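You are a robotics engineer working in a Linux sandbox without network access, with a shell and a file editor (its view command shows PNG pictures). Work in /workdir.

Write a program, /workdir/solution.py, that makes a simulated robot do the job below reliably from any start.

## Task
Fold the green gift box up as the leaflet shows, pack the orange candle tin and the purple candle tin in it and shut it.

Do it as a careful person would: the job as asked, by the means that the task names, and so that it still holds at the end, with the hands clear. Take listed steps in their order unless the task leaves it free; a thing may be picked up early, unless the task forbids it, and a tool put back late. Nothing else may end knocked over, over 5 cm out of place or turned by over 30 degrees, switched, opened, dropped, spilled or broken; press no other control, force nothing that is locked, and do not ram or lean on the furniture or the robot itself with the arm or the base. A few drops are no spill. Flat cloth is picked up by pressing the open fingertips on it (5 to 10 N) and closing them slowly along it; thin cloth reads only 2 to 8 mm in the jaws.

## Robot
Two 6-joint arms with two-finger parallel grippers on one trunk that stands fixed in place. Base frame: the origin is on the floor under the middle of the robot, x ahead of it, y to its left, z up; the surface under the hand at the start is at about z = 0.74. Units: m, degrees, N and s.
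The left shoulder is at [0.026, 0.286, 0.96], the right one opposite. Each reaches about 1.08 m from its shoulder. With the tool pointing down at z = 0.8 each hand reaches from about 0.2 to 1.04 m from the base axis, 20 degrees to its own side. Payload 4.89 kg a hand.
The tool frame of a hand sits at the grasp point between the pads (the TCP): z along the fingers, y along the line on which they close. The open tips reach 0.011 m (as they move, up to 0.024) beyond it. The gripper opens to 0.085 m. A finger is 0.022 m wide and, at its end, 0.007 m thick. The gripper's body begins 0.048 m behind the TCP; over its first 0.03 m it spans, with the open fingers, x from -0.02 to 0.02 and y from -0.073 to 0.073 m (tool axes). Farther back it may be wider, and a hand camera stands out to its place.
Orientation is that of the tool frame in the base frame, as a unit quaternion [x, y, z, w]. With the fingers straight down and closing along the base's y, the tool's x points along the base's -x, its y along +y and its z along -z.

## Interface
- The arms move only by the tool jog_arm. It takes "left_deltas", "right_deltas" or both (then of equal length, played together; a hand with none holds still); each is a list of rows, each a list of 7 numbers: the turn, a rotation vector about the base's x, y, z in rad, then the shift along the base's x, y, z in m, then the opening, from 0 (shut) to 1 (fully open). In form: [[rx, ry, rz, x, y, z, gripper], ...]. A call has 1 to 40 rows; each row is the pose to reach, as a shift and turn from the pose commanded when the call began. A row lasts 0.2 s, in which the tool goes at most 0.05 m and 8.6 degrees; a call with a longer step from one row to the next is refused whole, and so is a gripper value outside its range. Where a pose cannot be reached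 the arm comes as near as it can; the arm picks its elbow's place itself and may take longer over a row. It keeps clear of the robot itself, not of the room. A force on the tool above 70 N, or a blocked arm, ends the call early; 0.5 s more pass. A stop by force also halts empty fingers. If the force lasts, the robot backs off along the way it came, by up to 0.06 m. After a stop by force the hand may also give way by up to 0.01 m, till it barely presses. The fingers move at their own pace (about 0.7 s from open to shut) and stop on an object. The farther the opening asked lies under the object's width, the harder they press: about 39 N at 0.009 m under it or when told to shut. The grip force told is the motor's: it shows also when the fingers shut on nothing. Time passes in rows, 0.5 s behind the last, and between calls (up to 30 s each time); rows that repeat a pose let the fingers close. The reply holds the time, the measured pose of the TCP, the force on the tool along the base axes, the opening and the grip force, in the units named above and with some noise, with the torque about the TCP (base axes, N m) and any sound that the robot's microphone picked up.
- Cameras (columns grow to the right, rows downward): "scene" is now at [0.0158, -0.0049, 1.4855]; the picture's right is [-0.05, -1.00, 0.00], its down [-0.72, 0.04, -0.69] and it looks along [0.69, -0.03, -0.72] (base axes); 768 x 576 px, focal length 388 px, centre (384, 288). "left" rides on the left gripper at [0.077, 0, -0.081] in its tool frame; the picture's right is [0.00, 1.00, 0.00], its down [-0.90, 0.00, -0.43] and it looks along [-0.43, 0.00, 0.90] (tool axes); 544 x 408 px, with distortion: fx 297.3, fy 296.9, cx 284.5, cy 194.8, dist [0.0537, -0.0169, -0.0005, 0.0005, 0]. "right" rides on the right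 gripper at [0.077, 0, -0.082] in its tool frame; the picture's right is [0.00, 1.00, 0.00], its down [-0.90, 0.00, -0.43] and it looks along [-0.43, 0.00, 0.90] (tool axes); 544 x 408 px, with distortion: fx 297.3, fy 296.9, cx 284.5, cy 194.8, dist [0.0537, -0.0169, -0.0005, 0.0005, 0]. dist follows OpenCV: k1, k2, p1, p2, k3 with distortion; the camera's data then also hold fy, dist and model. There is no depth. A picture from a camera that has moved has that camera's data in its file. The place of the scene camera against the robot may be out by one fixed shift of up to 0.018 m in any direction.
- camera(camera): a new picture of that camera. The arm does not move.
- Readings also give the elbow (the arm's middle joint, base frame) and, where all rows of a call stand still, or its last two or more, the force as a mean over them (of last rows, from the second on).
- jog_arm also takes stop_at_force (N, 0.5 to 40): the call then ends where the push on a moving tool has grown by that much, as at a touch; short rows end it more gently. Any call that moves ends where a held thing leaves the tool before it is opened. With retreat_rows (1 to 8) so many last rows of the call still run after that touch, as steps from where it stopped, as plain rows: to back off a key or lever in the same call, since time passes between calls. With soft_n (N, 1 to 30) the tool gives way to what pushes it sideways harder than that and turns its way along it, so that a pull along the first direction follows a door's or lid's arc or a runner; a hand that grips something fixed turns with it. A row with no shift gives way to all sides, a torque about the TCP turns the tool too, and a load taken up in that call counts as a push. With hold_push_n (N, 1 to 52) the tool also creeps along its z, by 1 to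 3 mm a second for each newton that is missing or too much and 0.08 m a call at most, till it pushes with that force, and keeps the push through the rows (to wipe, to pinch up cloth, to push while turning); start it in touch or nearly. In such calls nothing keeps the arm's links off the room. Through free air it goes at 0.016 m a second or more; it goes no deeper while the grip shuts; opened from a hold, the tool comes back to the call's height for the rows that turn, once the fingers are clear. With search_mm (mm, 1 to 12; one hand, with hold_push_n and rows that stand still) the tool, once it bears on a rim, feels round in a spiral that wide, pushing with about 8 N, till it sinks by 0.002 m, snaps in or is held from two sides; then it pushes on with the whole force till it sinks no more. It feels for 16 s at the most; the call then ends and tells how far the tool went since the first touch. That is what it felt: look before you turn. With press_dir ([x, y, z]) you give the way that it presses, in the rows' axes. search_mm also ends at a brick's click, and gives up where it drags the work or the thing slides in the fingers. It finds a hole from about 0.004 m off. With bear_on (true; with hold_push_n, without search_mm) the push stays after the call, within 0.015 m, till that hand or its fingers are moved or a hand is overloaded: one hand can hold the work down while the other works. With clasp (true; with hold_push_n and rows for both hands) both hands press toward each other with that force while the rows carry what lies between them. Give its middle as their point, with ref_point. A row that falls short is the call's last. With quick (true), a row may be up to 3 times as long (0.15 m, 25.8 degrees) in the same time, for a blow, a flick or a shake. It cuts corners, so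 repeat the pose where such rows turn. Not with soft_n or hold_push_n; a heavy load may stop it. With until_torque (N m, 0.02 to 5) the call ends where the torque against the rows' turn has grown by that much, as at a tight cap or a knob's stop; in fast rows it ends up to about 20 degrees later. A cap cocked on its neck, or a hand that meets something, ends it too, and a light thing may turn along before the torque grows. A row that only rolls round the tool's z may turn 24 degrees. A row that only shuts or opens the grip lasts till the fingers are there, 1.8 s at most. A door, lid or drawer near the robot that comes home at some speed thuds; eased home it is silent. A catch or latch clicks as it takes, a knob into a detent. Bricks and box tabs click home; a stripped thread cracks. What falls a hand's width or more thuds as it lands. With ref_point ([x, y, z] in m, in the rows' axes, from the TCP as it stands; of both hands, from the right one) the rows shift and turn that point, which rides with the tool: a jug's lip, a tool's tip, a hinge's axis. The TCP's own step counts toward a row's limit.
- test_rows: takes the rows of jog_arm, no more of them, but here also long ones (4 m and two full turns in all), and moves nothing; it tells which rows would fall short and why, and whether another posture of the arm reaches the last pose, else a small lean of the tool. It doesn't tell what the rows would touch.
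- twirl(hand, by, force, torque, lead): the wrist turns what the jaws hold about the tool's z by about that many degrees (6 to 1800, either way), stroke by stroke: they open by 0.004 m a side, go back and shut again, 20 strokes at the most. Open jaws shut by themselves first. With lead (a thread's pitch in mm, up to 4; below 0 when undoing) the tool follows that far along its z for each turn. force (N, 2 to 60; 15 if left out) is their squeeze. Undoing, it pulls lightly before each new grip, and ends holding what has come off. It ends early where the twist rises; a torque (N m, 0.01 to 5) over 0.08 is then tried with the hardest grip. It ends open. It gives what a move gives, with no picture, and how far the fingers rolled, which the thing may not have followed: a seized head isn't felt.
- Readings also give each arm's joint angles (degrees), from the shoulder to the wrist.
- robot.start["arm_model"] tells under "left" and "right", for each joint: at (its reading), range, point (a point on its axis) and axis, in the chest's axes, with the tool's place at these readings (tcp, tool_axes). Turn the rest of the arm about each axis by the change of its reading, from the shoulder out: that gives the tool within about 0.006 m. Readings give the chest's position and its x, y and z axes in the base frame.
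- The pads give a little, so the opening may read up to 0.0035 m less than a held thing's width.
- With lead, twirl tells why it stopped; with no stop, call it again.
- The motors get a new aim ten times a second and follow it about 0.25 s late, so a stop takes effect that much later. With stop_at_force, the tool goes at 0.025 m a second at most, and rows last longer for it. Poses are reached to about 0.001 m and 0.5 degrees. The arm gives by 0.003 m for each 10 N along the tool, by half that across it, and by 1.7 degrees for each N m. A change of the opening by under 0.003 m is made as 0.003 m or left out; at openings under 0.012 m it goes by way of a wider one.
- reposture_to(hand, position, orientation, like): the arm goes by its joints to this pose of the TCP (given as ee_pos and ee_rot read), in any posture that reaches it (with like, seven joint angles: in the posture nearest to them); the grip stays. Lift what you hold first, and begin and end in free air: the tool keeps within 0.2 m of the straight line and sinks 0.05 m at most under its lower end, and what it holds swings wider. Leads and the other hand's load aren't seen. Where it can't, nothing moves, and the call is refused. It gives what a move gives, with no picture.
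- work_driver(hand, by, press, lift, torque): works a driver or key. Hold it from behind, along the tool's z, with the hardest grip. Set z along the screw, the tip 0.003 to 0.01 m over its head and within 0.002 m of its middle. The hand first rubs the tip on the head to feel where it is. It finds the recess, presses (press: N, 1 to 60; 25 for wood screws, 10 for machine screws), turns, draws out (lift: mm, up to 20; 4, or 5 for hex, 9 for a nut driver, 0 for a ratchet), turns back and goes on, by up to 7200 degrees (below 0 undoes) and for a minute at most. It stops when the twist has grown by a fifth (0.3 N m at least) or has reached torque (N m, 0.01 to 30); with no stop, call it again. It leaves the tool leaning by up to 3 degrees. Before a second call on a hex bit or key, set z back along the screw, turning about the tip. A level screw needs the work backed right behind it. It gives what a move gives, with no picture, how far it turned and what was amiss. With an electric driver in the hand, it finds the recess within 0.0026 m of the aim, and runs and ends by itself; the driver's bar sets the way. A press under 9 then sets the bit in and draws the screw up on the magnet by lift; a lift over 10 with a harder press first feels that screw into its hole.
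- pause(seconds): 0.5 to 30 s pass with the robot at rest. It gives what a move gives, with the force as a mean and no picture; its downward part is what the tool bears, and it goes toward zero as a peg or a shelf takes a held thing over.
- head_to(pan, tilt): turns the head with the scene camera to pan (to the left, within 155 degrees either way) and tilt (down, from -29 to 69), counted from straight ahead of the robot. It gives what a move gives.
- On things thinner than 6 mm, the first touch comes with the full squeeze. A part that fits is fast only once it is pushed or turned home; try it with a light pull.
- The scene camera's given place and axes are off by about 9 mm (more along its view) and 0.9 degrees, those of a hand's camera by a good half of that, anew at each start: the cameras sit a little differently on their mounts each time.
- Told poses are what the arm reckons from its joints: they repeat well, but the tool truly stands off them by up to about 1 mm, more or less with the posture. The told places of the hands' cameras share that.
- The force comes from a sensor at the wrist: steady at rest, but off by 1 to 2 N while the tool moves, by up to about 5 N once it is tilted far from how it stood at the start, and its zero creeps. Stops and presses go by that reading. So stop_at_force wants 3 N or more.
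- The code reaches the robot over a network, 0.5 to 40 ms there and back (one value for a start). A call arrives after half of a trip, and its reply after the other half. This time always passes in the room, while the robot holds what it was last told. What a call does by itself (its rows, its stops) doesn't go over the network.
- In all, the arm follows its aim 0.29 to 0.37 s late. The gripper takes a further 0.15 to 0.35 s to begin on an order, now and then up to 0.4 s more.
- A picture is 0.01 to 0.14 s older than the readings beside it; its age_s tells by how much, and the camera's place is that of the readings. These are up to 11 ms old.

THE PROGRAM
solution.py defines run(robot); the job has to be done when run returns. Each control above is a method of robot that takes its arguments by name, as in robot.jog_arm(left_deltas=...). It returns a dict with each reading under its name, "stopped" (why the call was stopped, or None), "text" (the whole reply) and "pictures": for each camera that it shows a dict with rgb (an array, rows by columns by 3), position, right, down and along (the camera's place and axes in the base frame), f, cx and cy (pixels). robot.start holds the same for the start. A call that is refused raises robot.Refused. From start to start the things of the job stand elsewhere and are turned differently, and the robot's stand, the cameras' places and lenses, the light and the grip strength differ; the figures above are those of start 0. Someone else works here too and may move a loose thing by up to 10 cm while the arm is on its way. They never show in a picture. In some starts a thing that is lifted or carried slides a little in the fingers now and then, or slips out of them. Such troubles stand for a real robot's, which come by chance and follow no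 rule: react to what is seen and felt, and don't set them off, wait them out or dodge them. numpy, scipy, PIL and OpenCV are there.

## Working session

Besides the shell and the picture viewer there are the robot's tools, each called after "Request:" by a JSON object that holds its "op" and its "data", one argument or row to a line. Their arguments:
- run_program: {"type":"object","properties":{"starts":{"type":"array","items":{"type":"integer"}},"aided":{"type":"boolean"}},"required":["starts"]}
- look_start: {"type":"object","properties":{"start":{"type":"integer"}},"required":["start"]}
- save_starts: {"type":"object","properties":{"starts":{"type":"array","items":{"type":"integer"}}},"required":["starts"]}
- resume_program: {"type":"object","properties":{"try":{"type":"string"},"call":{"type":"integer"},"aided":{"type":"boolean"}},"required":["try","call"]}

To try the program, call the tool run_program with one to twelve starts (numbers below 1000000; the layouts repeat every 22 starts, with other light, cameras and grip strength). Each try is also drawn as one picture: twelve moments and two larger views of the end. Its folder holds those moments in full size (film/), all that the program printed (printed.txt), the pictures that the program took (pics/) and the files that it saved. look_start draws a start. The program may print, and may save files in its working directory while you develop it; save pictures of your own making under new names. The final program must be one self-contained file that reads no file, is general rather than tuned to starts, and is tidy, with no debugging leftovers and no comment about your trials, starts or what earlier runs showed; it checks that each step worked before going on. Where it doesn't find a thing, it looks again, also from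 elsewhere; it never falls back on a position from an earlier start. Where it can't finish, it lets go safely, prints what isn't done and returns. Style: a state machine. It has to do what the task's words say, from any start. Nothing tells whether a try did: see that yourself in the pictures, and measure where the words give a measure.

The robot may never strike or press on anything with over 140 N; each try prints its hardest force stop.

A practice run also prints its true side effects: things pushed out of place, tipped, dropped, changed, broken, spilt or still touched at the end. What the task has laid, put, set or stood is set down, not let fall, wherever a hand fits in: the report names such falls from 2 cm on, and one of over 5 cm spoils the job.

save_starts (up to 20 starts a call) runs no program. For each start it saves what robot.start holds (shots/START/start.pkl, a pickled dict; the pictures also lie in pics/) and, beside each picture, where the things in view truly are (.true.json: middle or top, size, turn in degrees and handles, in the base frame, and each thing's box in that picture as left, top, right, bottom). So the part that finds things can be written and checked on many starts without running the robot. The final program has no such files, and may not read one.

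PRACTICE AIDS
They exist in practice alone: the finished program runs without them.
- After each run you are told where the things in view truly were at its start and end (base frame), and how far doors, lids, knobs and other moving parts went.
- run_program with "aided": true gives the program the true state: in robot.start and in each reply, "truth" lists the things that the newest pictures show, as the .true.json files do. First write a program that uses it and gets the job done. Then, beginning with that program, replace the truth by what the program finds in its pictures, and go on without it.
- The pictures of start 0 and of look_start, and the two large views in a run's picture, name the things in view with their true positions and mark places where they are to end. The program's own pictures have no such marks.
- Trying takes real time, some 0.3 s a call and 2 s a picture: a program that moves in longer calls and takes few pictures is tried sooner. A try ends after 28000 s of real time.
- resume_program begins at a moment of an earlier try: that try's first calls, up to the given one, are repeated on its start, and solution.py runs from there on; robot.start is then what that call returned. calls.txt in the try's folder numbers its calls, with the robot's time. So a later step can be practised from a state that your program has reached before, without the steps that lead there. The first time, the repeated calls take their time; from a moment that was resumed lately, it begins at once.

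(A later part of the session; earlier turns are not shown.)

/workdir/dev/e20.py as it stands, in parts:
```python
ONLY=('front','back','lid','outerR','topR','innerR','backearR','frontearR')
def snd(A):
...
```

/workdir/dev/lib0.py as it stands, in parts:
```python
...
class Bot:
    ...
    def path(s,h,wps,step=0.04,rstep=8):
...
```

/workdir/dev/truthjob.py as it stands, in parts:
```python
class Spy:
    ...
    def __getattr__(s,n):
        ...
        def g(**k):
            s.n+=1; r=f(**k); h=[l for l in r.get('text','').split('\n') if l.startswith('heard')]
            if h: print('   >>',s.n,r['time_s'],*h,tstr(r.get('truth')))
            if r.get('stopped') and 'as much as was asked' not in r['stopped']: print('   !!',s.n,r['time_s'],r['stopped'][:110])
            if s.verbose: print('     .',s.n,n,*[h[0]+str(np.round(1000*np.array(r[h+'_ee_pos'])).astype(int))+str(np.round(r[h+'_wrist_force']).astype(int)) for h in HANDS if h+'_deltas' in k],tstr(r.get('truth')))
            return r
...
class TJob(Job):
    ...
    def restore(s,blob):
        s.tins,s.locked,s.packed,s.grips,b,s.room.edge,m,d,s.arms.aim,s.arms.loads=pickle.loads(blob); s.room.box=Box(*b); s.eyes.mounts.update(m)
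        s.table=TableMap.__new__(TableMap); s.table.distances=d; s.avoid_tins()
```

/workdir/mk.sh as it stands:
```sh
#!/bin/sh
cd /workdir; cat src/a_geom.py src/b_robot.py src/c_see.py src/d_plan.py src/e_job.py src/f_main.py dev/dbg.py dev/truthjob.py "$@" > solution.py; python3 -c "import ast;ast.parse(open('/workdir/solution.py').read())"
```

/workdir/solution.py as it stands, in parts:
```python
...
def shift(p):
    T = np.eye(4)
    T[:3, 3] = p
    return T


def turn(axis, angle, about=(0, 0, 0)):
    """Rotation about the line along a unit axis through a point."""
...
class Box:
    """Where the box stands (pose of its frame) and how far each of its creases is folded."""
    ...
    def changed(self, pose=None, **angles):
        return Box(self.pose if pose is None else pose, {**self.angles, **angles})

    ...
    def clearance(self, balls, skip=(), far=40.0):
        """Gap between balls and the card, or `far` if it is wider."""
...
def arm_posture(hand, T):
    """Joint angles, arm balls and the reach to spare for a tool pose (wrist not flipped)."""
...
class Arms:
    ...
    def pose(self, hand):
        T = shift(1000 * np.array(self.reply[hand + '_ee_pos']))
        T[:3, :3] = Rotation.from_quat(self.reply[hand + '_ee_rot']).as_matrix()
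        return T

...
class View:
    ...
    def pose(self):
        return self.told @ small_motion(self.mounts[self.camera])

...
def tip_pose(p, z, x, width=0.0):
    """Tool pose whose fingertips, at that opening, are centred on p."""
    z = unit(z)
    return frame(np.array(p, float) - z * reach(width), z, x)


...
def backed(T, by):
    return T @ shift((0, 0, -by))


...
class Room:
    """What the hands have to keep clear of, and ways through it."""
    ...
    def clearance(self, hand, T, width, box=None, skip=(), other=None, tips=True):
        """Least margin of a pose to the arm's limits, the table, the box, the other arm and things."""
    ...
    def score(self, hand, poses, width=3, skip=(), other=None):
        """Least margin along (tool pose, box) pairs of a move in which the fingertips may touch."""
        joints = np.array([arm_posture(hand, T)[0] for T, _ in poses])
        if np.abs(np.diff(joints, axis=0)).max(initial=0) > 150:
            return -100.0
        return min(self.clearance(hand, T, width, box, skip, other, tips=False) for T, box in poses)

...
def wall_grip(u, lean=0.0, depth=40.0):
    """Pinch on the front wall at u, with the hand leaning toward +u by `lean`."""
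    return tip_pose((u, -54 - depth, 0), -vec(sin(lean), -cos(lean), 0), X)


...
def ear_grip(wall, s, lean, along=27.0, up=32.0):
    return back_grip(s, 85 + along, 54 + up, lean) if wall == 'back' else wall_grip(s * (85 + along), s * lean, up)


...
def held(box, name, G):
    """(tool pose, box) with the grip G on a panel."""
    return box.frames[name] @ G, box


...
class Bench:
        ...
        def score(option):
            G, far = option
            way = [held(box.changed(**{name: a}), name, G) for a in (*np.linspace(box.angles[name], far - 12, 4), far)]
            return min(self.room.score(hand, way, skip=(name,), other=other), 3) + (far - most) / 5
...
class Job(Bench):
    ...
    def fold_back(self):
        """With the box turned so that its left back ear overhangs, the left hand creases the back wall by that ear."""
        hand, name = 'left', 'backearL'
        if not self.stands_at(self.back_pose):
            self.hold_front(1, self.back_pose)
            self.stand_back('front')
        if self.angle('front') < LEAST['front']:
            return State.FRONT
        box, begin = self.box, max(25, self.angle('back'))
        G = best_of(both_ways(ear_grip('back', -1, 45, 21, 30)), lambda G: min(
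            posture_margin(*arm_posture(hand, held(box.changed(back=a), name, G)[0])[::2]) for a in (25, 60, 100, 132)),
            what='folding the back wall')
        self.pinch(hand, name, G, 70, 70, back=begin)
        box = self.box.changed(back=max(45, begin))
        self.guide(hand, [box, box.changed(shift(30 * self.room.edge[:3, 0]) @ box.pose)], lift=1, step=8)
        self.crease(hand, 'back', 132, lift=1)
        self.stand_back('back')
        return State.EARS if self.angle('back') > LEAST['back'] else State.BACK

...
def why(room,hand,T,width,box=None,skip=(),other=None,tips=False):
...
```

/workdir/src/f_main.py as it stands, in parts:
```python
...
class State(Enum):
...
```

Request:
{"op": "run_program", "data": {
  "starts": [10],
  "aided": true
}}

```text
start 10: the program crashed; ended at 381 s after 191 calls; force stops 0; side effects: gift box lid is still touched; gift box right dust is still touched; gift box left dust is still touched; gift box right inner is still touched; picture: runs/052_start10/film.png
truly, at the start (base frame, m): green gift box middle [0.75, -0.037, 0.741], turned -88.0 degrees; candle tin middle [0.921, 0.158, 0.751], turned 178.0 degrees; green gift box inside top [0.754, -0.037, 0.743], turned -88.0 degrees; candle tin middle [0.765, -0.329, 0.751], turned -92.0 degrees; green gift box left inner wall middle [0.744, 0.158, 0.741], turned to 0.0 degrees (shut 90.0, open 0.0); green gift box left front ear middle [0.661, 0.069, 0.741], turned to -0.0 degrees (shut 90.0, open 0.0); green gift box left wall top middle [0.745, 0.121, 0.741], turned to 0.0 degrees (shut 90.0, open 0.0); green gift box left outer wall middle [0.746, 0.085, 0.741], turned to -0.0 degrees (shut 90.0, open 0.0); dome nut middle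 [0.675, -0.655, 0.758], turned -90.0 degrees; green gift box left back ear middle [0.833, 0.074, 0.741], turned to 0.0 degrees (shut 90.0, open 0.0); green gift box front wall middle [0.663, -0.04, 0.741], turned to 0.0 degrees (shut 90.0, open 0.0); green gift box back wall middle [0.838, -0.035, 0.741], turned to -0.0 degrees (shut 90.0, open 0.0); green gift box left lid wing middle [0.92, 0.07, 0.741], turned to 0.0 degrees (shut 90.0, open 0.0); new cartridge middle [0.773, -0.635, 0.774], turned -90.0 degrees
truly, at the end (base frame, m): green gift box middle [0.658, -0.001, 0.742], turned -92.0 degrees; candle tin middle [0.903, 0.237, 0.751], turned 178.0 degrees; green gift box inside top [0.662, -0.001, 0.743], turned -92.0 degrees; candle tin middle [0.765, -0.329, 0.751], turned -92.0 degrees; green gift box right wall top middle [0.654, -0.088, 0.81], turned to 67.5 degrees (shut 90.0, open 0.0); green gift box right inner wall middle [0.655, -0.061, 0.789], turned to 67.6 degrees (shut 90.0, open 0.0); green gift box right outer wall middle [0.654, -0.09, 0.775], turned to 87.9 degrees (shut 90.0, open 0.0); green gift box right back ear middle [0.688, -0.088, 0.776], turned to 89.1 degrees (shut 90.0, open 0.0); green gift box left lid wing middle [0.722, 0.098, 0.86], turned to -0.3 degrees (shut 90.0, open 0.0); green gift box right front ear middle [0.617, -0.085, 0.778], turned to 88.8 degrees (shut 90.0, open 0.0); green gift box right lid wing middle [0.713, -0.105, 0.86], turned to 0.6 degrees (shut 90.0, open 0.0); green gift box lid middle [0.717, -0.004, 0.861], turned to 7.7 degrees (shut 90.0, open 0.0); green gift box tuck flap middle [0.715, -0.003, 0.943], turned to 0.0 degrees (shut 90.0, open 0.0); green gift box back wall middle [0.715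, -0.003, 0.775], turned to 84.0 degrees (shut 90.0, open 0.0); green gift box front wall middle [0.597, 0.001, 0.774], turned to 77.1 degrees (shut 90.0, open 0.0); green gift box left back ear middle [0.697, 0.091, 0.776], turned to 69.0 degrees (shut 90.0, open 0.0)
truly, parts that move: green gift box left inner wall turns from 90 (shut) to 0 (open) degrees: 0 at the start, 0 to 0 on the way, 0 at the end; green gift box left front ear turns from 90 (shut) to 0 (open) degrees: -0 at the start, -12 to 123.8 on the way, 73.1 at the end; green gift box left wall top turns from 90 (shut) to 0 (open) degrees: 0 at the start, 0 to 0.3 on the way, 0.3 at the end; green gift box left outer wall turns from 90 (shut) to 0 (open) degrees: -0 at the start, -1.8 to 9.8 on the way, 9.8 at the end; green gift box left back ear turns from 90 (shut) to 0 (open) degrees: 0 at the start, -5 to 117.3 on the way, 69 at the end; green gift box front wall turns from 90 (shut) to 0 (open) degrees: 0 at the start, 0 to 142.2 on the way, 77.1 at the end; green gift box back wall turns from 90 (shut) to 0 (open) degrees: -0 at the start, -0 to 129.5 on the way, 84 at the end; green gift box left lid wing turns from 90 (shut) to 0 (open) degrees: 0 at the start, -1.2 to 0 on the way, -0.3 at the end
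 40] F[ 1 -2  4] w3 | back66 front86 beL117 feL-1 wingL-1 feR-1 @664,-7,741 y-92 t0 
127 look | back66 front86 beL69 feL-1 wingL-1 feR-1 @664,-8,742 y-93 t0
130 pinch l[-112  -57   32] F[1 0 0] w3 | back66 front86 beL69 feL-1 wingL-1 feR-1 @664,-8,741 y-93 t0 
132 crease l[-70 -34  34] F[0 0 1] w3 | back66 front86 beL69 feL124 wingL-1 feR-1 @664,-8,742 y-93 t0 
143 look | beL69 feL73 wingL-1 feR-1 @664,-8,741 y-93 t0
147 look | back66 front85 beL69 feL73 wingL-1 feR-1 @664,-8,741 y-93 t0
149 pinch l[-40 -57  36] F[1 0 0] w3 | back66 front85 beL69 feL73 wingL-1 feR-1 @664,-8,742 y-93 t0 
153 look | back66 front85 beL69 feL73 wingL-1 feR-1 @664,-8,742 y-93 t0
156 pinch r[111  67  29] F[-1 -2  2] w3 | back66 front85 beL69 feL73 feR-1 @664,-7,742 y-93 t0 
158 crease r[70 47 39] F[0 0 1] w3 | back65 front85 beL69 feL73 beR124 feR-1 @664,-8,742 y-93 t0 
164 look | back66 front85 beL69 feL73 beR73 feR-1 @664,-8,742 y-93 t0
167 pinch r[112 -57  32] F[-1 -1  0] w3 | back66 front85 beL69 feL73 beR73 feR-1 @664,-7,742 y-93 t0 
169 crease r[ 70 -34  34] F[-1  1 -1] w3 | back65 front85 beL69 feL73 beR73 feR124 @664,-8,742 y-92 t0 
179 look | beL69 feL73 wingL-1 beR73 feR73 @664,-8,741 y-93 t0
== SIDES after call 179 t 353.1
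183 look | back65 front85 beL69 feL73 wingL-1 beR73 @664,-8,741 y-93 t0
185 pinch l[-52 111 126] F[ 3 -1  2] w3 | back65 front85 beL69 feL73 beR73 @664,-8,742 y-93 t0 
Traceback (most recent call last):
  File "solution.py", line 1600, in run
    TJob(robot).run()
    ~~~~~~~~~~~~~~~^^
  File "solution.py", line 1159, in run
    state = handlers[state]()
  File "solution.py", line 1351, in fold_sides
    self.roll_side(s)
    ~~~~~~~~~~~~~~^^^
  File "solution.py", line 1389, in roll_side
    arms.move(hand, [row for row in way for _ in range(3)], step=8, turn_step=6)
    ~~~~~~~~~^^^^^^^^^^^^^^^^^^^^^^^^^^^^^^^^^^^^^^^^^^^^^^^^^^^^^^^^^^^^^^^^^^^
  File "solution.py", line 369, in move
    return self.play({hand: tool_path(self.aim[hand], waypoints, step, turn_step)}, **options)
           ~~~~~~~~~^^^^^^^^^^^^^^^^^^^^^^^^^^^^^^^^^^^^^^^^^^^^^^^^^^^^^^^^^^^^^^^^^^^^^^^^^^
  File "solution.py", line 348, in play
    raise Trouble(stopped or 'a hand did not get where it was sent')
<run_path>.Trouble: a hand did not get where it was sent
```

```bash
cd /workdir; cut -c1-170 runs/052_start10/printed.txt | head -52; tail -12 runs/052_start10/calls.txt
```

```text
== SURVEY after call 0 t 0.0
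survey found 0.99 (array([0.3, 0.4]), '-0.3') {'scene': array([-2.2, -6.8, -8. ,  0.7, -0.2, -0.1]), 'left': array([-5.9,  1.6, -1.1,  0.4,  0.2,  0.2]), 'right': array([
   tin orange scene True [919.5 156.6] [-1.5 -1.4]
   tin purple scene True [ 763.8 -327.7] [-1.2  1.3]
== PLACE after call 24 t 45.0
   tin orange left True [920.6 158.3] [-0.4  0.3]
29 tin l[-190  176    9] F[0 0 1] w55 |  @750,-37,741 y-88 t0 
32 set l[-270  160    9] F[0 0 1] w55 |  @750,-37,741 y-88 t0 stopped in row 5 (left
39 look |  @750,-37,741 y-88 t0
43 slid l[0 0 0] F[ 3  8 22] w82 |  @664,-8,741 y-90 t0 
   !! 44 82.3 stopped in row 3 (left hand): the held thing left the tool; the commanded pose is now the measured one
51 look |  @659,-7,742 y-90 t0
55 look |  @659,-7,742 y-90 t0
59 slid l[0 0 0] F[ 3  8 21] w83 |  @649,-3,741 y-90 t0 
   !! 60 106.4 stopped in row 3 (left hand): the held thing left the tool; the commanded pose is now the measured one
67 look |  @644,-2,742 y-90 t0
== FRONT after call 67 t 115.3
71 look |  @644,-2,742 y-90 t0
73 pinch r[ 30 -92  19] F[-3  0  0] w4 | front18 @658,-1,742 y-90 t1 
75 crease r[ 31 -19  33] F[ 2  3 13] w3 | front142 feL-12 feR-12 @636,-1,741 y-90 t0 
== BACK after call 76 t 144.5
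77 carried r[ 29 -55  53] F[-4  3 21] w4 | front82 feL-1 feR-1 @623,-63,742 y-1 t0 
85 look | front84 feL-1 feR-1 @622,-66,741 y-1 t0
90 look | front84 feL-1 @622,-66,741 y-1 t0
92 pinch l[-102   87   22] F[-1 -2  1] w4 | back14 front84 beL4 feL-1 @632,-79,751 y0 t7 
95 crease l[-102   40   33] F[-1  1  1] w3 | back129 front84 beL3 feL-1 wingL-1 outL-2 lid2 @659,-63,753 y-8 t7 
104 look | front83 feL-1 wingL-1 @674,-46,741 y8 t0
== EARS after call 104 t 198.3
109 look | back72 front83 feL-1 feR-1 @674,-46,741 y8 t0
111 pinch r[ 37 -60  39] F[0 0 1] w3 | back71 front84 beL-1 feL-1 feR-1 @676,-45,742 y5 t0 
112 carried r[ 41 -59  41] F[-1  0  0] w3 | back67 front86 beL-1 feL-1 feR-1 @664,-7,742 y-93 t1 
116 look | back67 front87 beL-1 feL-1 feR-1 @664,-7,742 y-93 t0
119 pinch l[-112   67   30] F[ 2 -1  2] w3 | back66 front87 beL-2 feL-1 wingL-1 feR-1 @664,-7,742 y-93 t0 
121 crease l[-73  44  40] F[ 1 -2  4] w3 | back66 front86 beL117 feL-1 wingL-1 feR-1 @664,-7,741 y-92 t0 
127 look | back66 front86 beL69 feL-1 wingL-1 feR-1 @664,-8,742 y-93 t0
130 pinch l[-112  -57   32] F[1 0 0] w3 | back66 front86 beL69 feL-1 wingL-1 feR-1 @664,-8,741 y-93 t0 
132 crease l[-70 -34  34] F[0 0 1] w3 | back66 front86 beL69 feL124 wingL-1 feR-1 @664,-8,742 y-93 t0 
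143 look | beL69 feL73 wingL-1 feR-1 @664,-8,741 y-93 t0
147 look | back66 front85 beL69 feL73 wingL-1 feR-1 @664,-8,741 y-93 t0
149 pinch l[-40 -57  36] F[1 0 0] w3 | back66 front85 beL69 feL73 wingL-1 feR-1 @664,-8,742 y-93 t0 
153 look | back66 front85 beL69 feL73 wingL-1 feR-1 @664,-8,742 y-93 t0
156 pinch r[111  67  29] F[-1 -2  2] w3 | back66 front85 beL69 feL73 feR-1 @664,-7,742 y-93 t0 
158 crease r[70 47 39] F[0 0 1] w3 | back65 front85 beL69 feL73 beR124 feR-1 @664,-8,742 y-93 t0 
164 look | back66 front85 beL69 feL73 beR73 feR-1 @664,-8,742 y-93 t0
167 pinch r[112 -57  32] F[-1 -1  0] w3 | back66 front85 beL69 feL73 beR73 feR-1 @664,-7,742 y-93 t0 
169 crease r[ 70 -34  34] F[-1  1 -1] w3 | back65 front85 beL69 feL73 beR73 feR124 @664,-8,742 y-92 t0 
179 look | beL69 feL73 wingL-1 beR73 feR73 @664,-8,741 y-93 t0
== SIDES after call 179 t 353.1
183 look | back65 front85 beL69 feL73 wingL-1 beR73 @664,-8,741 y-93 t0
185 pinch l[-52 111 126] F[ 3 -1  2] w3 | back65 front85 beL69 feL73 beR73 @664,-8,742 y-93 t0 
Traceback (most recent call last):
180 356.1 s jog_arm
181 356.1 s camera
182 356.2 s camera
183 356.3 s camera
184 358.2 s jog_arm
185 359.9 s jog_arm
186 362.5 s jog_arm
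187 366.6 s jog_arm
188 368.4 s jog_arm
189 369.7 s jog_arm
190 373.7 s jog_arm
191 381.2 s jog_arm
```

View /workdir/runs/052_start10/film.png

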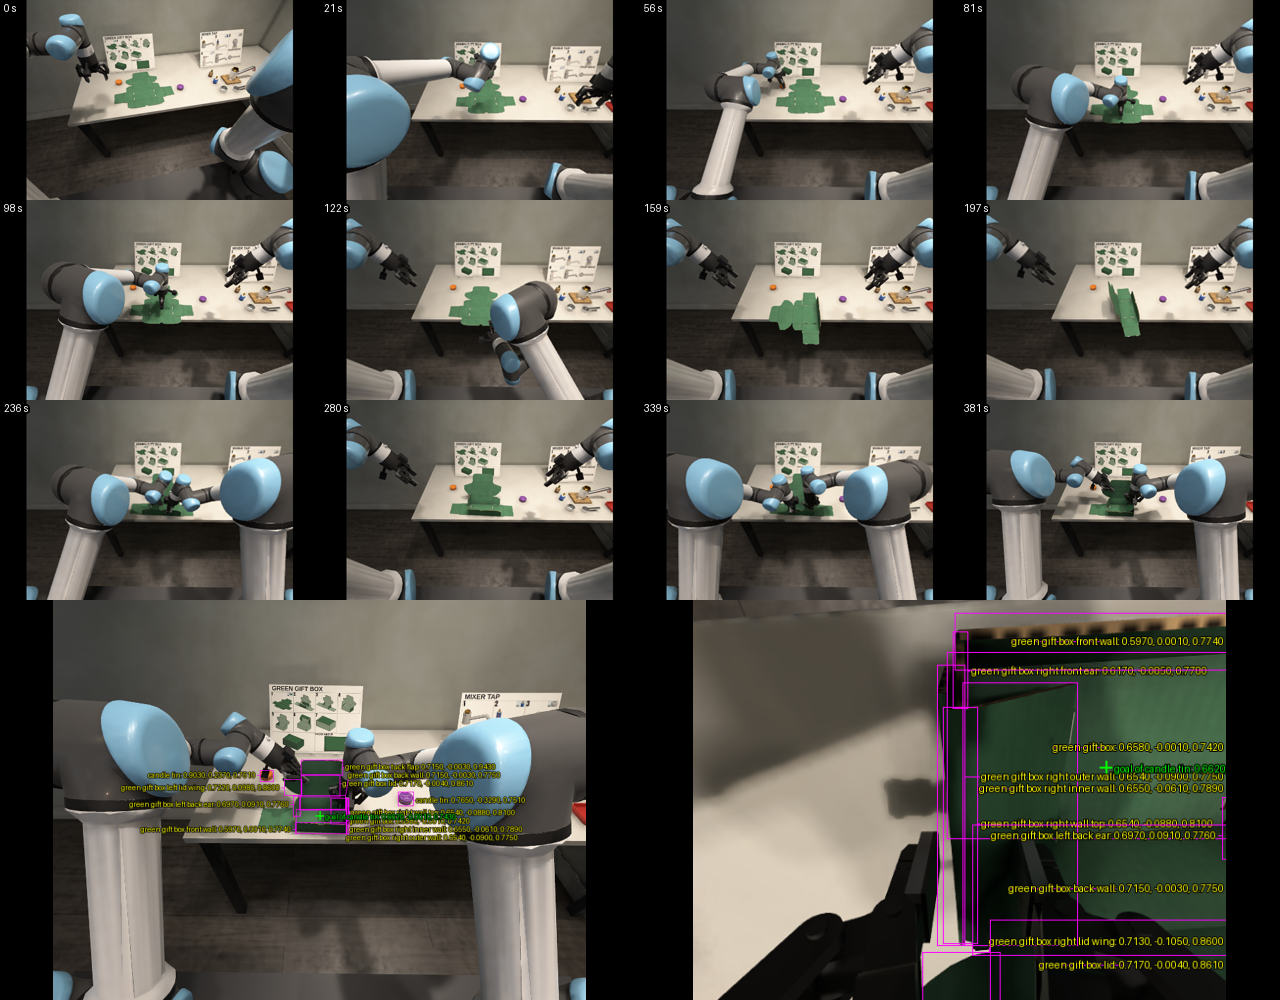

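```bash
cd /workdir; cat > dev/mkresume.py <<'E'
"""mkresume.py RUN STATE [k]: writes dev/blob.py with the job's memory at the k-th entry to that state"""
import sys,pickle,zlib,base64,glob
d=glob.glob(f'/workdir/runs/{sys.argv[1]}_*')[0]; k=int(sys.argv[3]) if len(sys.argv)>3 else 0
r=[r for r in pickle.load(open(d+'/log.pkl','rb')) if r[0]=='state' and r[1]==sys.argv[2]][k]
open('/workdir/dev/blob.py','w').write(f"import zlib,base64\nBLOB=zlib.decompress(base64.b64decode({base64.b64encode(zlib.compress(r[3]))!r}))\nCALL0={r[2]}\nSTATE0=State.{r[1]}\n")
print(d,r[1],'call',r[2])
E
python3 dev/mkresume.py 052 SIDES
python3 - <<'E'
s=open('/workdir/dev/truthjob.py').read()
s=s.replace("            if s.verbose:","            for l in r.get('text','').split('\\n'):\n                if ':' not in l[:24] or l.startswith(('note','short','fell')): print('   ??',s.n,l[:260])\n            if s.verbose:")
s+='''def resumed(robot,drive=True):
    J=TJob(robot); J.restore(BLOB); J.arms.robot.n=CALL0; J.drive=drive; J.tbox=J.box; return J
'''
open('/workdir/dev/truthjob.py','w').write(s)
E
cat > dev/r_res.py <<'E'
def run(robot):
    J=resumed(robot); J.arms.robot.verbose=True
    try: J.run(STATE0)
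    except Trouble: print(J.arms.reply['text']); raise
E
./mk.sh dev/blob.py dev/r_res.py
```

```text
/workdir/runs/052_start10 SIDES call 179
```

Request:
{"op": "resume_program", "data": {
  "try": "052_start10",
  "call": 179,
  "aided": true
}}

```text
start 10: the program crashed; ended at 381 s after 12 calls; force stops 0; side effects: gift box lid is still touched; gift box right dust is still touched; gift box left dust is still touched; gift box right inner is still touched; picture: runs/053_start10/film.png
truly, at the start (base frame, m): green gift box middle [0.75, -0.037, 0.741], turned -88.0 degrees; candle tin middle [0.921, 0.158, 0.751], turned 178.0 degrees; green gift box inside top [0.754, -0.037, 0.743], turned -88.0 degrees; candle tin middle [0.765, -0.329, 0.751], turned -92.0 degrees; green gift box left inner wall middle [0.744, 0.158, 0.741], turned to 0.0 degrees (shut 90.0, open 0.0); green gift box left front ear middle [0.661, 0.069, 0.741], turned to -0.0 degrees (shut 90.0, open 0.0); green gift box left wall top middle [0.745, 0.121, 0.741], turned to 0.0 degrees (shut 90.0, open 0.0); green gift box left outer wall middle [0.746, 0.085, 0.741], turned to -0.0 degrees (shut 90.0, open 0.0); dome nut middle [0.675, -0.655, 0.758], turned -90.0 degrees; green gift box left back ear middle [0.833, 0.074, 0.741], turned to 0.0 degrees (shut 90.0, open 0.0); green gift box front wall middle [0.663, -0.04, 0.741], turned to 0.0 degrees (shut 90.0, open 0.0); green gift box back wall middle [0.838, -0.035, 0.741], turned to -0.0 degrees (shut 90.0, open 0.0); green gift box left lid wing middle [0.92, 0.07, 0.741], turned to 0.0 degrees (shut 90.0, open 0.0); new cartridge middle [0.773, -0.635, 0.774], turned -90.0 degrees
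truly, at the end (base frame, m): green gift box middle [0.657, -0.001, 0.742], turned -92.0 degrees; candle tin middle [0.903, 0.237, 0.751], turned 178.0 degrees; green gift box inside top [0.661, -0.001, 0.743], turned -92.0 degrees; candle tin middle [0.765, -0.329, 0.751], turned -92.0 degrees; green gift box right wall top middle [0.654, -0.088, 0.81], turned to 67.2 degrees (shut 90.0, open 0.0); green gift box right inner wall middle [0.655, -0.061, 0.789], turned to 68.2 degrees (shut 90.0, open 0.0); green gift box right outer wall middle [0.653, -0.09, 0.775], turned to 87.9 degrees (shut 90.0, open 0.0); green gift box right back ear middle [0.687, -0.088, 0.776], turned to 89.1 degrees (shut 90.0, open 0.0); green gift box left lid wing middle [0.721, 0.098, 0.86], turned to -0.2 degrees (shut 90.0, open 0.0); green gift box right front ear middle [0.616, -0.085, 0.778], turned to 88.9 degrees (shut 90.0, open 0.0); green gift box right lid wing middle [0.713, -0.105, 0.86], turned to 0.5 degrees (shut 90.0, open 0.0); green gift box lid middle [0.717, -0.004, 0.861], turned to 7.9 degrees (shut 90.0, open 0.0); green gift box tuck flap middle [0.715, -0.003, 0.943], turned to 0.0 degrees (shut 90.0, open 0.0); green gift box back wall middle [0.715, -0.003, 0.775], turned to 83.7 degrees (shut 90.0, open 0.0); green gift box front wall middle [0.596, 0.002, 0.774], turned to 77.1 degrees (shut 90.0, open 0.0); green gift box left back ear middle [0.696, 0.091, 0.776], turned to 69.0 degrees (shut 90.0, open 0.0)
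truly, parts that move: green gift box left inner wall turns from 90 (shut) to 0 (open) degrees: 0 at the start, 0 to 0 on the way, 0 at the end; green gift box left front ear turns from 90 (shut) to 0 (open) degrees: -0 at the start, -12 to 123.8 on the way, 73.1 at the end; green gift box left wall top turns from 90 (shut) to 0 (open) degrees: 0 at the start, 0 to 0.5 on the way, 0.5 at the end; green gift box left outer wall turns from 90 (shut) to 0 (open) degrees: -0 at the start, -1.8 to 9.5 on the way, 9.4 at the end; green gift box left back ear turns from 90 (shut) to 0 (open) degrees: 0 at the start, -5 to 117.3 on the way, 69 at the end; green gift box front wall turns from 90 (shut) to 0 (open) degrees: 0 at the start, 0 to 142.2 on the way, 77.1 at the end; green gift box back wall turns from 90 (shut) to 0 (open) degrees: -0 at the start, -0 to 129.5 on the way, 83.7 at the end; green gift box left lid wing turns from 90 (shut) to 0 (open) degrees: 0 at the start, -1.2 to 0 on the way, -0.2 at the end
  59 896][ 0 -1  5] back87 beL69 feL73 lid3 beR73 feR73 inR7 outR16 topR8 @660,-7,742 y-93 t0
   ?? 190 right joints allow a turn about the tool's z of: [180.0, -170.0]
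     . 190 jog_arm r[ 659 -122  798][-3  1  2] back86 front76 beL69 lid5 beR89 feR89 inR1 outR87 topR1 @658,-7,742 y-93 t0
   ?? 191 right joints allow a turn about the tool's z of: [150.0, -190.0]
     . 191 jog_arm r[667 -85 817][  0 -17  38] back84 front77 beL69 lid8 beR89 feR89 inR68 outR88 topR67 @657,-1,742 y-92 t0
time_s: 381.1
left_ee_pos: [0.7188, 0.0653, 0.8957]
left_ee_rot: [0.672, 0.637, -0.266, 0.268]
left_wrist_force: [-0.6, 14.7, 1.4]
left_mean force: [-0.36, 14.77, 1.41]
left_ft_torque: [0.36, -0.42, 0.17]
left_grip_width: 0.0032
left_gripper_force: 36.6
left_joint angles: [4.4, 37.8, 0.0, 88.7, 129.5, 45.6, -87.3]
left_elbow: [0.3191, 0.3929, 1.296]
right_ee_pos: [0.6674, -0.0851, 0.8167]
right_ee_rot: [0.037, 0.998, 0.034, 0.034]
right_wrist_force: [0.1, -17.1, 38.5]
right_mean force: [0.01, -17.24, 38.37]
right_ft_torque: [1.93, -1.4, -0.91]
right_grip_width: 0.0317
right_gripper_force: 1.2
right_joint angles: [16.8, 37.2, 0.0, 92.5, 134.5, 87.5, 21.2]
right_elbow: [0.304, -0.3392, 1.2988]
right joints allow a turn about the tool's z of: [150.0, -190.0]
chest position: [-0.0008, 0.0001, 0.96]
chest axes: [[1.0, 0.0, 0.0009], [0.0, 1.0, 0.0], [-0.0009, 0.0, 1.0]]
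head pan, tilt: [0.1, 45.9]
Traceback (most recent call last):
  File "solution.py", line 1609, in run
    try: J.run(STATE0)
         ~~~~~^^^^^^^^
  File "solution.py", line 1159, in run
    state = handlers[state]()
  File "solution.py", line 1351, in fold_sides
    self.roll_side(s)
    ~~~~~~~~~~~~~~^^^
  File "solution.py", line 1389, in roll_side
    arms.move(hand, [row for row in way for _ in range(3)], step=8, turn_step=6)
    ~~~~~~~~~^^^^^^^^^^^^^^^^^^^^^^^^^^^^^^^^^^^^^^^^^^^^^^^^^^^^^^^^^^^^^^^^^^^
  File "solution.py", line 369, in move
    return self.play({hand: tool_path(self.aim[hand], waypoints, step, turn_step)}, **options)
           ~~~~~~~~~^^^^^^^^^^^^^^^^^^^^^^^^^^^^^^^^^^^^^^^^^^^^^^^^^^^^^^^^^^^^^^^^^^^^^^^^^^
  File "solution.py", line 348, in play
    raise Trouble(stopped or 'a hand did not get where it was sent')
<run_path>.Trouble: a hand did not get where it was sent
```

```bash
cd /workdir; cat > dev/t8.py <<'E'
import sys; sys.path.insert(0,'/workdir')
from solution import *
class A: pass
room=Room(A())
for xe in(575,625):
  room.edge=shift((xe,0,740)); box=Box(shift((xe+62,0,741.45))@turn(Z,-90))
  for lean in(15,25):
   for a in(6,12,18):
    T=held(box.changed(front=a),'front',wall_grip(30,lean,42))[0]; print(xe,'front',lean,a,why(room,'right',backed(T,50),40),'|',why(room,'right',T,40),int(room.clearance('right',T,40)))
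  for yaw in(0,15,30):
   for y in(-70,0):
    for lean in(45,55):
      box=Box(shift((xe+50,y,741.45))@turn(Z,yaw),dict(front=85)); b2=box.changed(shift((30,0,0))@box.pose)
      G=ear_grip('back',-1,lean,21,30); T=held(box.changed(back=12),'backearL',G)[0]
      fr=[int(room.score('right',[held(box,'front',g)],skip=('front',))) for g in(wall_grip(30,15,42),wall_grip(40,30,36))]
      print(xe,'back yaw',yaw,'y',y,'lean',lean,int(room.clearance('left',backed(T,50),40)),int(room.clearance('left',T,40)),[int(room.score('left',[held(b2.changed(back=a),'backearL',G)],skip=('backearL',))) for a in(45,90,110,132)],fr,arm_posture('left',T)[0])
box=Box(shift((665,0,741.45))@turn(Z,-90),dict(front=80,back=88,lid=3,outerR=90,topR=80,innerR=70))
for v in(0,-8,-14,-20):
  print(v,[why(room,'right',box.pose@tip_pose((u,v,z),-Z,-Y,w),w,box,('outerR','topR','innerR','frontearR','backearR')).split('table')[1] for u,z,w in((70,45,42),(80,27,20),(84.5,70,0))])
E
python3 dev/t8.py
```

```text
575 front 15 6 post -5 q=[ 38  77 117 278 113 -86] table -126 | post 1 q=[ 35  76 112 272 110 -86] table -131 1
575 front 15 12 post 2 q=[ 37  71 122 271 112 -82] table -88 | post 8 q=[ 34  72 116 265 109 -83] table -98 7
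575 front 15 18 post 10 q=[ 36  65 126 263 110 -79] table -49 | post 15 q=[ 34  67 120 258 107 -80] table -64 14
575 front 25 6 post -11 q=[ 28  78 121 284  93 -87] table -128 | post -3 q=[ 28  77 115 276  92 -87] table -132 -3
575 front 25 12 post -5 q=[ 28  73 126 278  92 -84] table -92 | post 2 q=[ 27  73 119 271  92 -85] table -102 2
575 front 25 18 post 2 q=[ 27  68 130 271  91 -82] table -56 | post 9 q=[ 27  68 122 264  91 -82] table -70 8
575 back yaw 0 y -70 lean 45 -11 -2 [7, 7, 7, 7] [4, 1] [  17.    75.5  119.8  275.8   62.9 -102.9]
575 back yaw 0 y -70 lean 55 -13 -4 [13, 13, 13, 8] [4, 1] [  24.6   76.5  118.1  277.6   80.2 -101.1]
575 back yaw 0 y 0 lean 45 -17 -9 [7, 7, 7, 7] [10, 6] [   3.9   77.9  125.2  282.    50.1 -105.7]
575 back yaw 0 y 0 lean 55 -22 -12 [13, 13, 9, 0] [10, 6] [  11.9   79.1  124.2  286.    67.6 -102.7]
575 back yaw 15 y -70 lean 45 -6 0 [7, 7, 7, 7] [-2, -1] [ 34.5  74.6 116.5 272.6  95.  -97.8]
575 back yaw 15 y -70 lean 55 -2 3 [13, 13, 13, 7] [-2, -1] [ 41.5  75.1 111.9 269.7 112.  -97.1]
575 back yaw 15 y 0 lean 45 -18 -9 [7, 7, 7, 7] [-2, -4] [ 23.5  77.2 123.7 282.4  84.2 -99.4]
575 back yaw 15 y 0 lean 55 -14 -7 [13, 13, 13, 7] [-2, -4] [ 32.2  77.1 120.  280.1 102.7 -98.3]
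575 back yaw 30 y -70 lean 45 8 12 [7, 7, 7, 7] [10, 7] [ 48.8  73.6 107.  260.3 124.  -92.8]
575 back yaw 30 y -70 lean 55 16 18 [13, 13, 13, 11] [10, 7] [ 53.3  74.8 100.3 254.7 138.4 -92.1]
575 back yaw 30 y 0 lean 45 -2 2 [7, 7, 7, 7] [5, 4] [ 41.5  74.5 116.  271.  116.8 -94.2]
575 back yaw 30 y 0 lean 55 5 7 [13, 13, 13, 11] [5, 4] [ 47.3  74.8 109.9 265.4 132.5 -93.5]
625 front 15 6 post -0 q=[ 33  76 114 273 108 -87] table -126 | post 6 q=[ 31  76 107 267 106 -87] table -131 5
625 front 15 12 post 7 q=[ 33  70 118 266 107 -83] table -88 | post 12 q=[ 31  71 111 261 105 -84] table -98 12
625 front 15 18 post 14 q=[ 32  65 122 259 105 -80] table -49 | post 20 q=[ 30  66 115 253 104 -81] table -64 19
625 front 25 6 post -5 q=[ 24  77 117 278  89 -88] table -128 | post 2 q=[ 24  76 110 271  89 -88] table -132 2
625 front 25 12 post 1 q=[ 24  72 121 272  88 -85] table -92 | post 8 q=[ 24  72 114 265  88 -85] table -102 8
625 front 25 18 post 8 q=[ 23  66 125 265  87 -83] table -56 | post 15 q=[ 23  67 117 258  87 -83] table -70 14
625 back yaw 0 y -70 lean 45 -3 4 [7, 7, 7, 7] [4, 1] [  14.7   74.2  114.4  268.9   60.7 -103.3]
625 back yaw 0 y -70 lean 55 -6 1 [13, 13, 11, 1] [4, 1] [  21.3   75.3  113.2  271.5   77.  -101.5]
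625 back yaw 0 y 0 lean 45 -8 0 [7, 7, 7, 7] [9, 5] [   3.3   75.4  119.6  273.8   49.5 -105.8]
625 back yaw 0 y 0 lean 55 -14 -5 [13, 13, 5, -4] [9, 5] [  10.    76.8  119.1  278.4   65.8 -103. ]
625 back yaw 15 y -70 lean 45 -1 5 [7, 7, 7, 7] [-1, 0] [ 30.3  73.9 112.2 267.6  90.9 -98.4]
625 back yaw 15 y -70 lean 55 1 7 [13, 13, 13, 7] [-1, 0] [ 36.9  74.8 108.  265.6 107.3 -97.7]
625 back yaw 15 y 0 lean 45 -11 -2 [7, 7, 7, 7] [-4, -4] [ 20.   75.4 119.2 276.   80.7 -99.9]
625 back yaw 15 y 0 lean 55 -8 -1 [13, 13, 13, 7] [-4, -4] [ 27.8  75.8 115.9 274.8  98.3 -98.9]
625 back yaw 30 y -70 lean 45 11 15 [7, 7, 7, 7] [11, 7] [ 44.   73.6 103.4 257.3 119.3 -93.8]
625 back yaw 30 y -70 lean 55 17 20 [13, 13, 13, 11] [11, 7] [ 48.6  75.2  96.8 252.4 133.8 -93.3]
625 back yaw 30 y 0 lean 45 0 5 [7, 7, 7, 7] [6, -13] [ 36.6  73.9 112.2 267.  112.  -95.1]
625 back yaw 30 y 0 lean 55 7 10 [13, 13, 13, 10] [6, -13] [ 42.4  74.7 106.4 262.4 127.6 -94.6]
0 [' 83 lid -5 tuck -5 wingR -5', ' 65 lid -5 tuck -3 wingR -5', ' 108 lid 7 tuck -5']
-8 [' 83 lid 3 tuck 3 wingR 3', ' 65 lid 3 tuck 5 wingR 3', ' 108 lid 12 tuck 3']
-14 [' 83 lid 9 tuck 9 wingR 9', ' 65 lid 9 tuck 10 wingR 9', ' 108 tuck 9']
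-20 [' 83 ', ' 65 ', ' 108 ']
```

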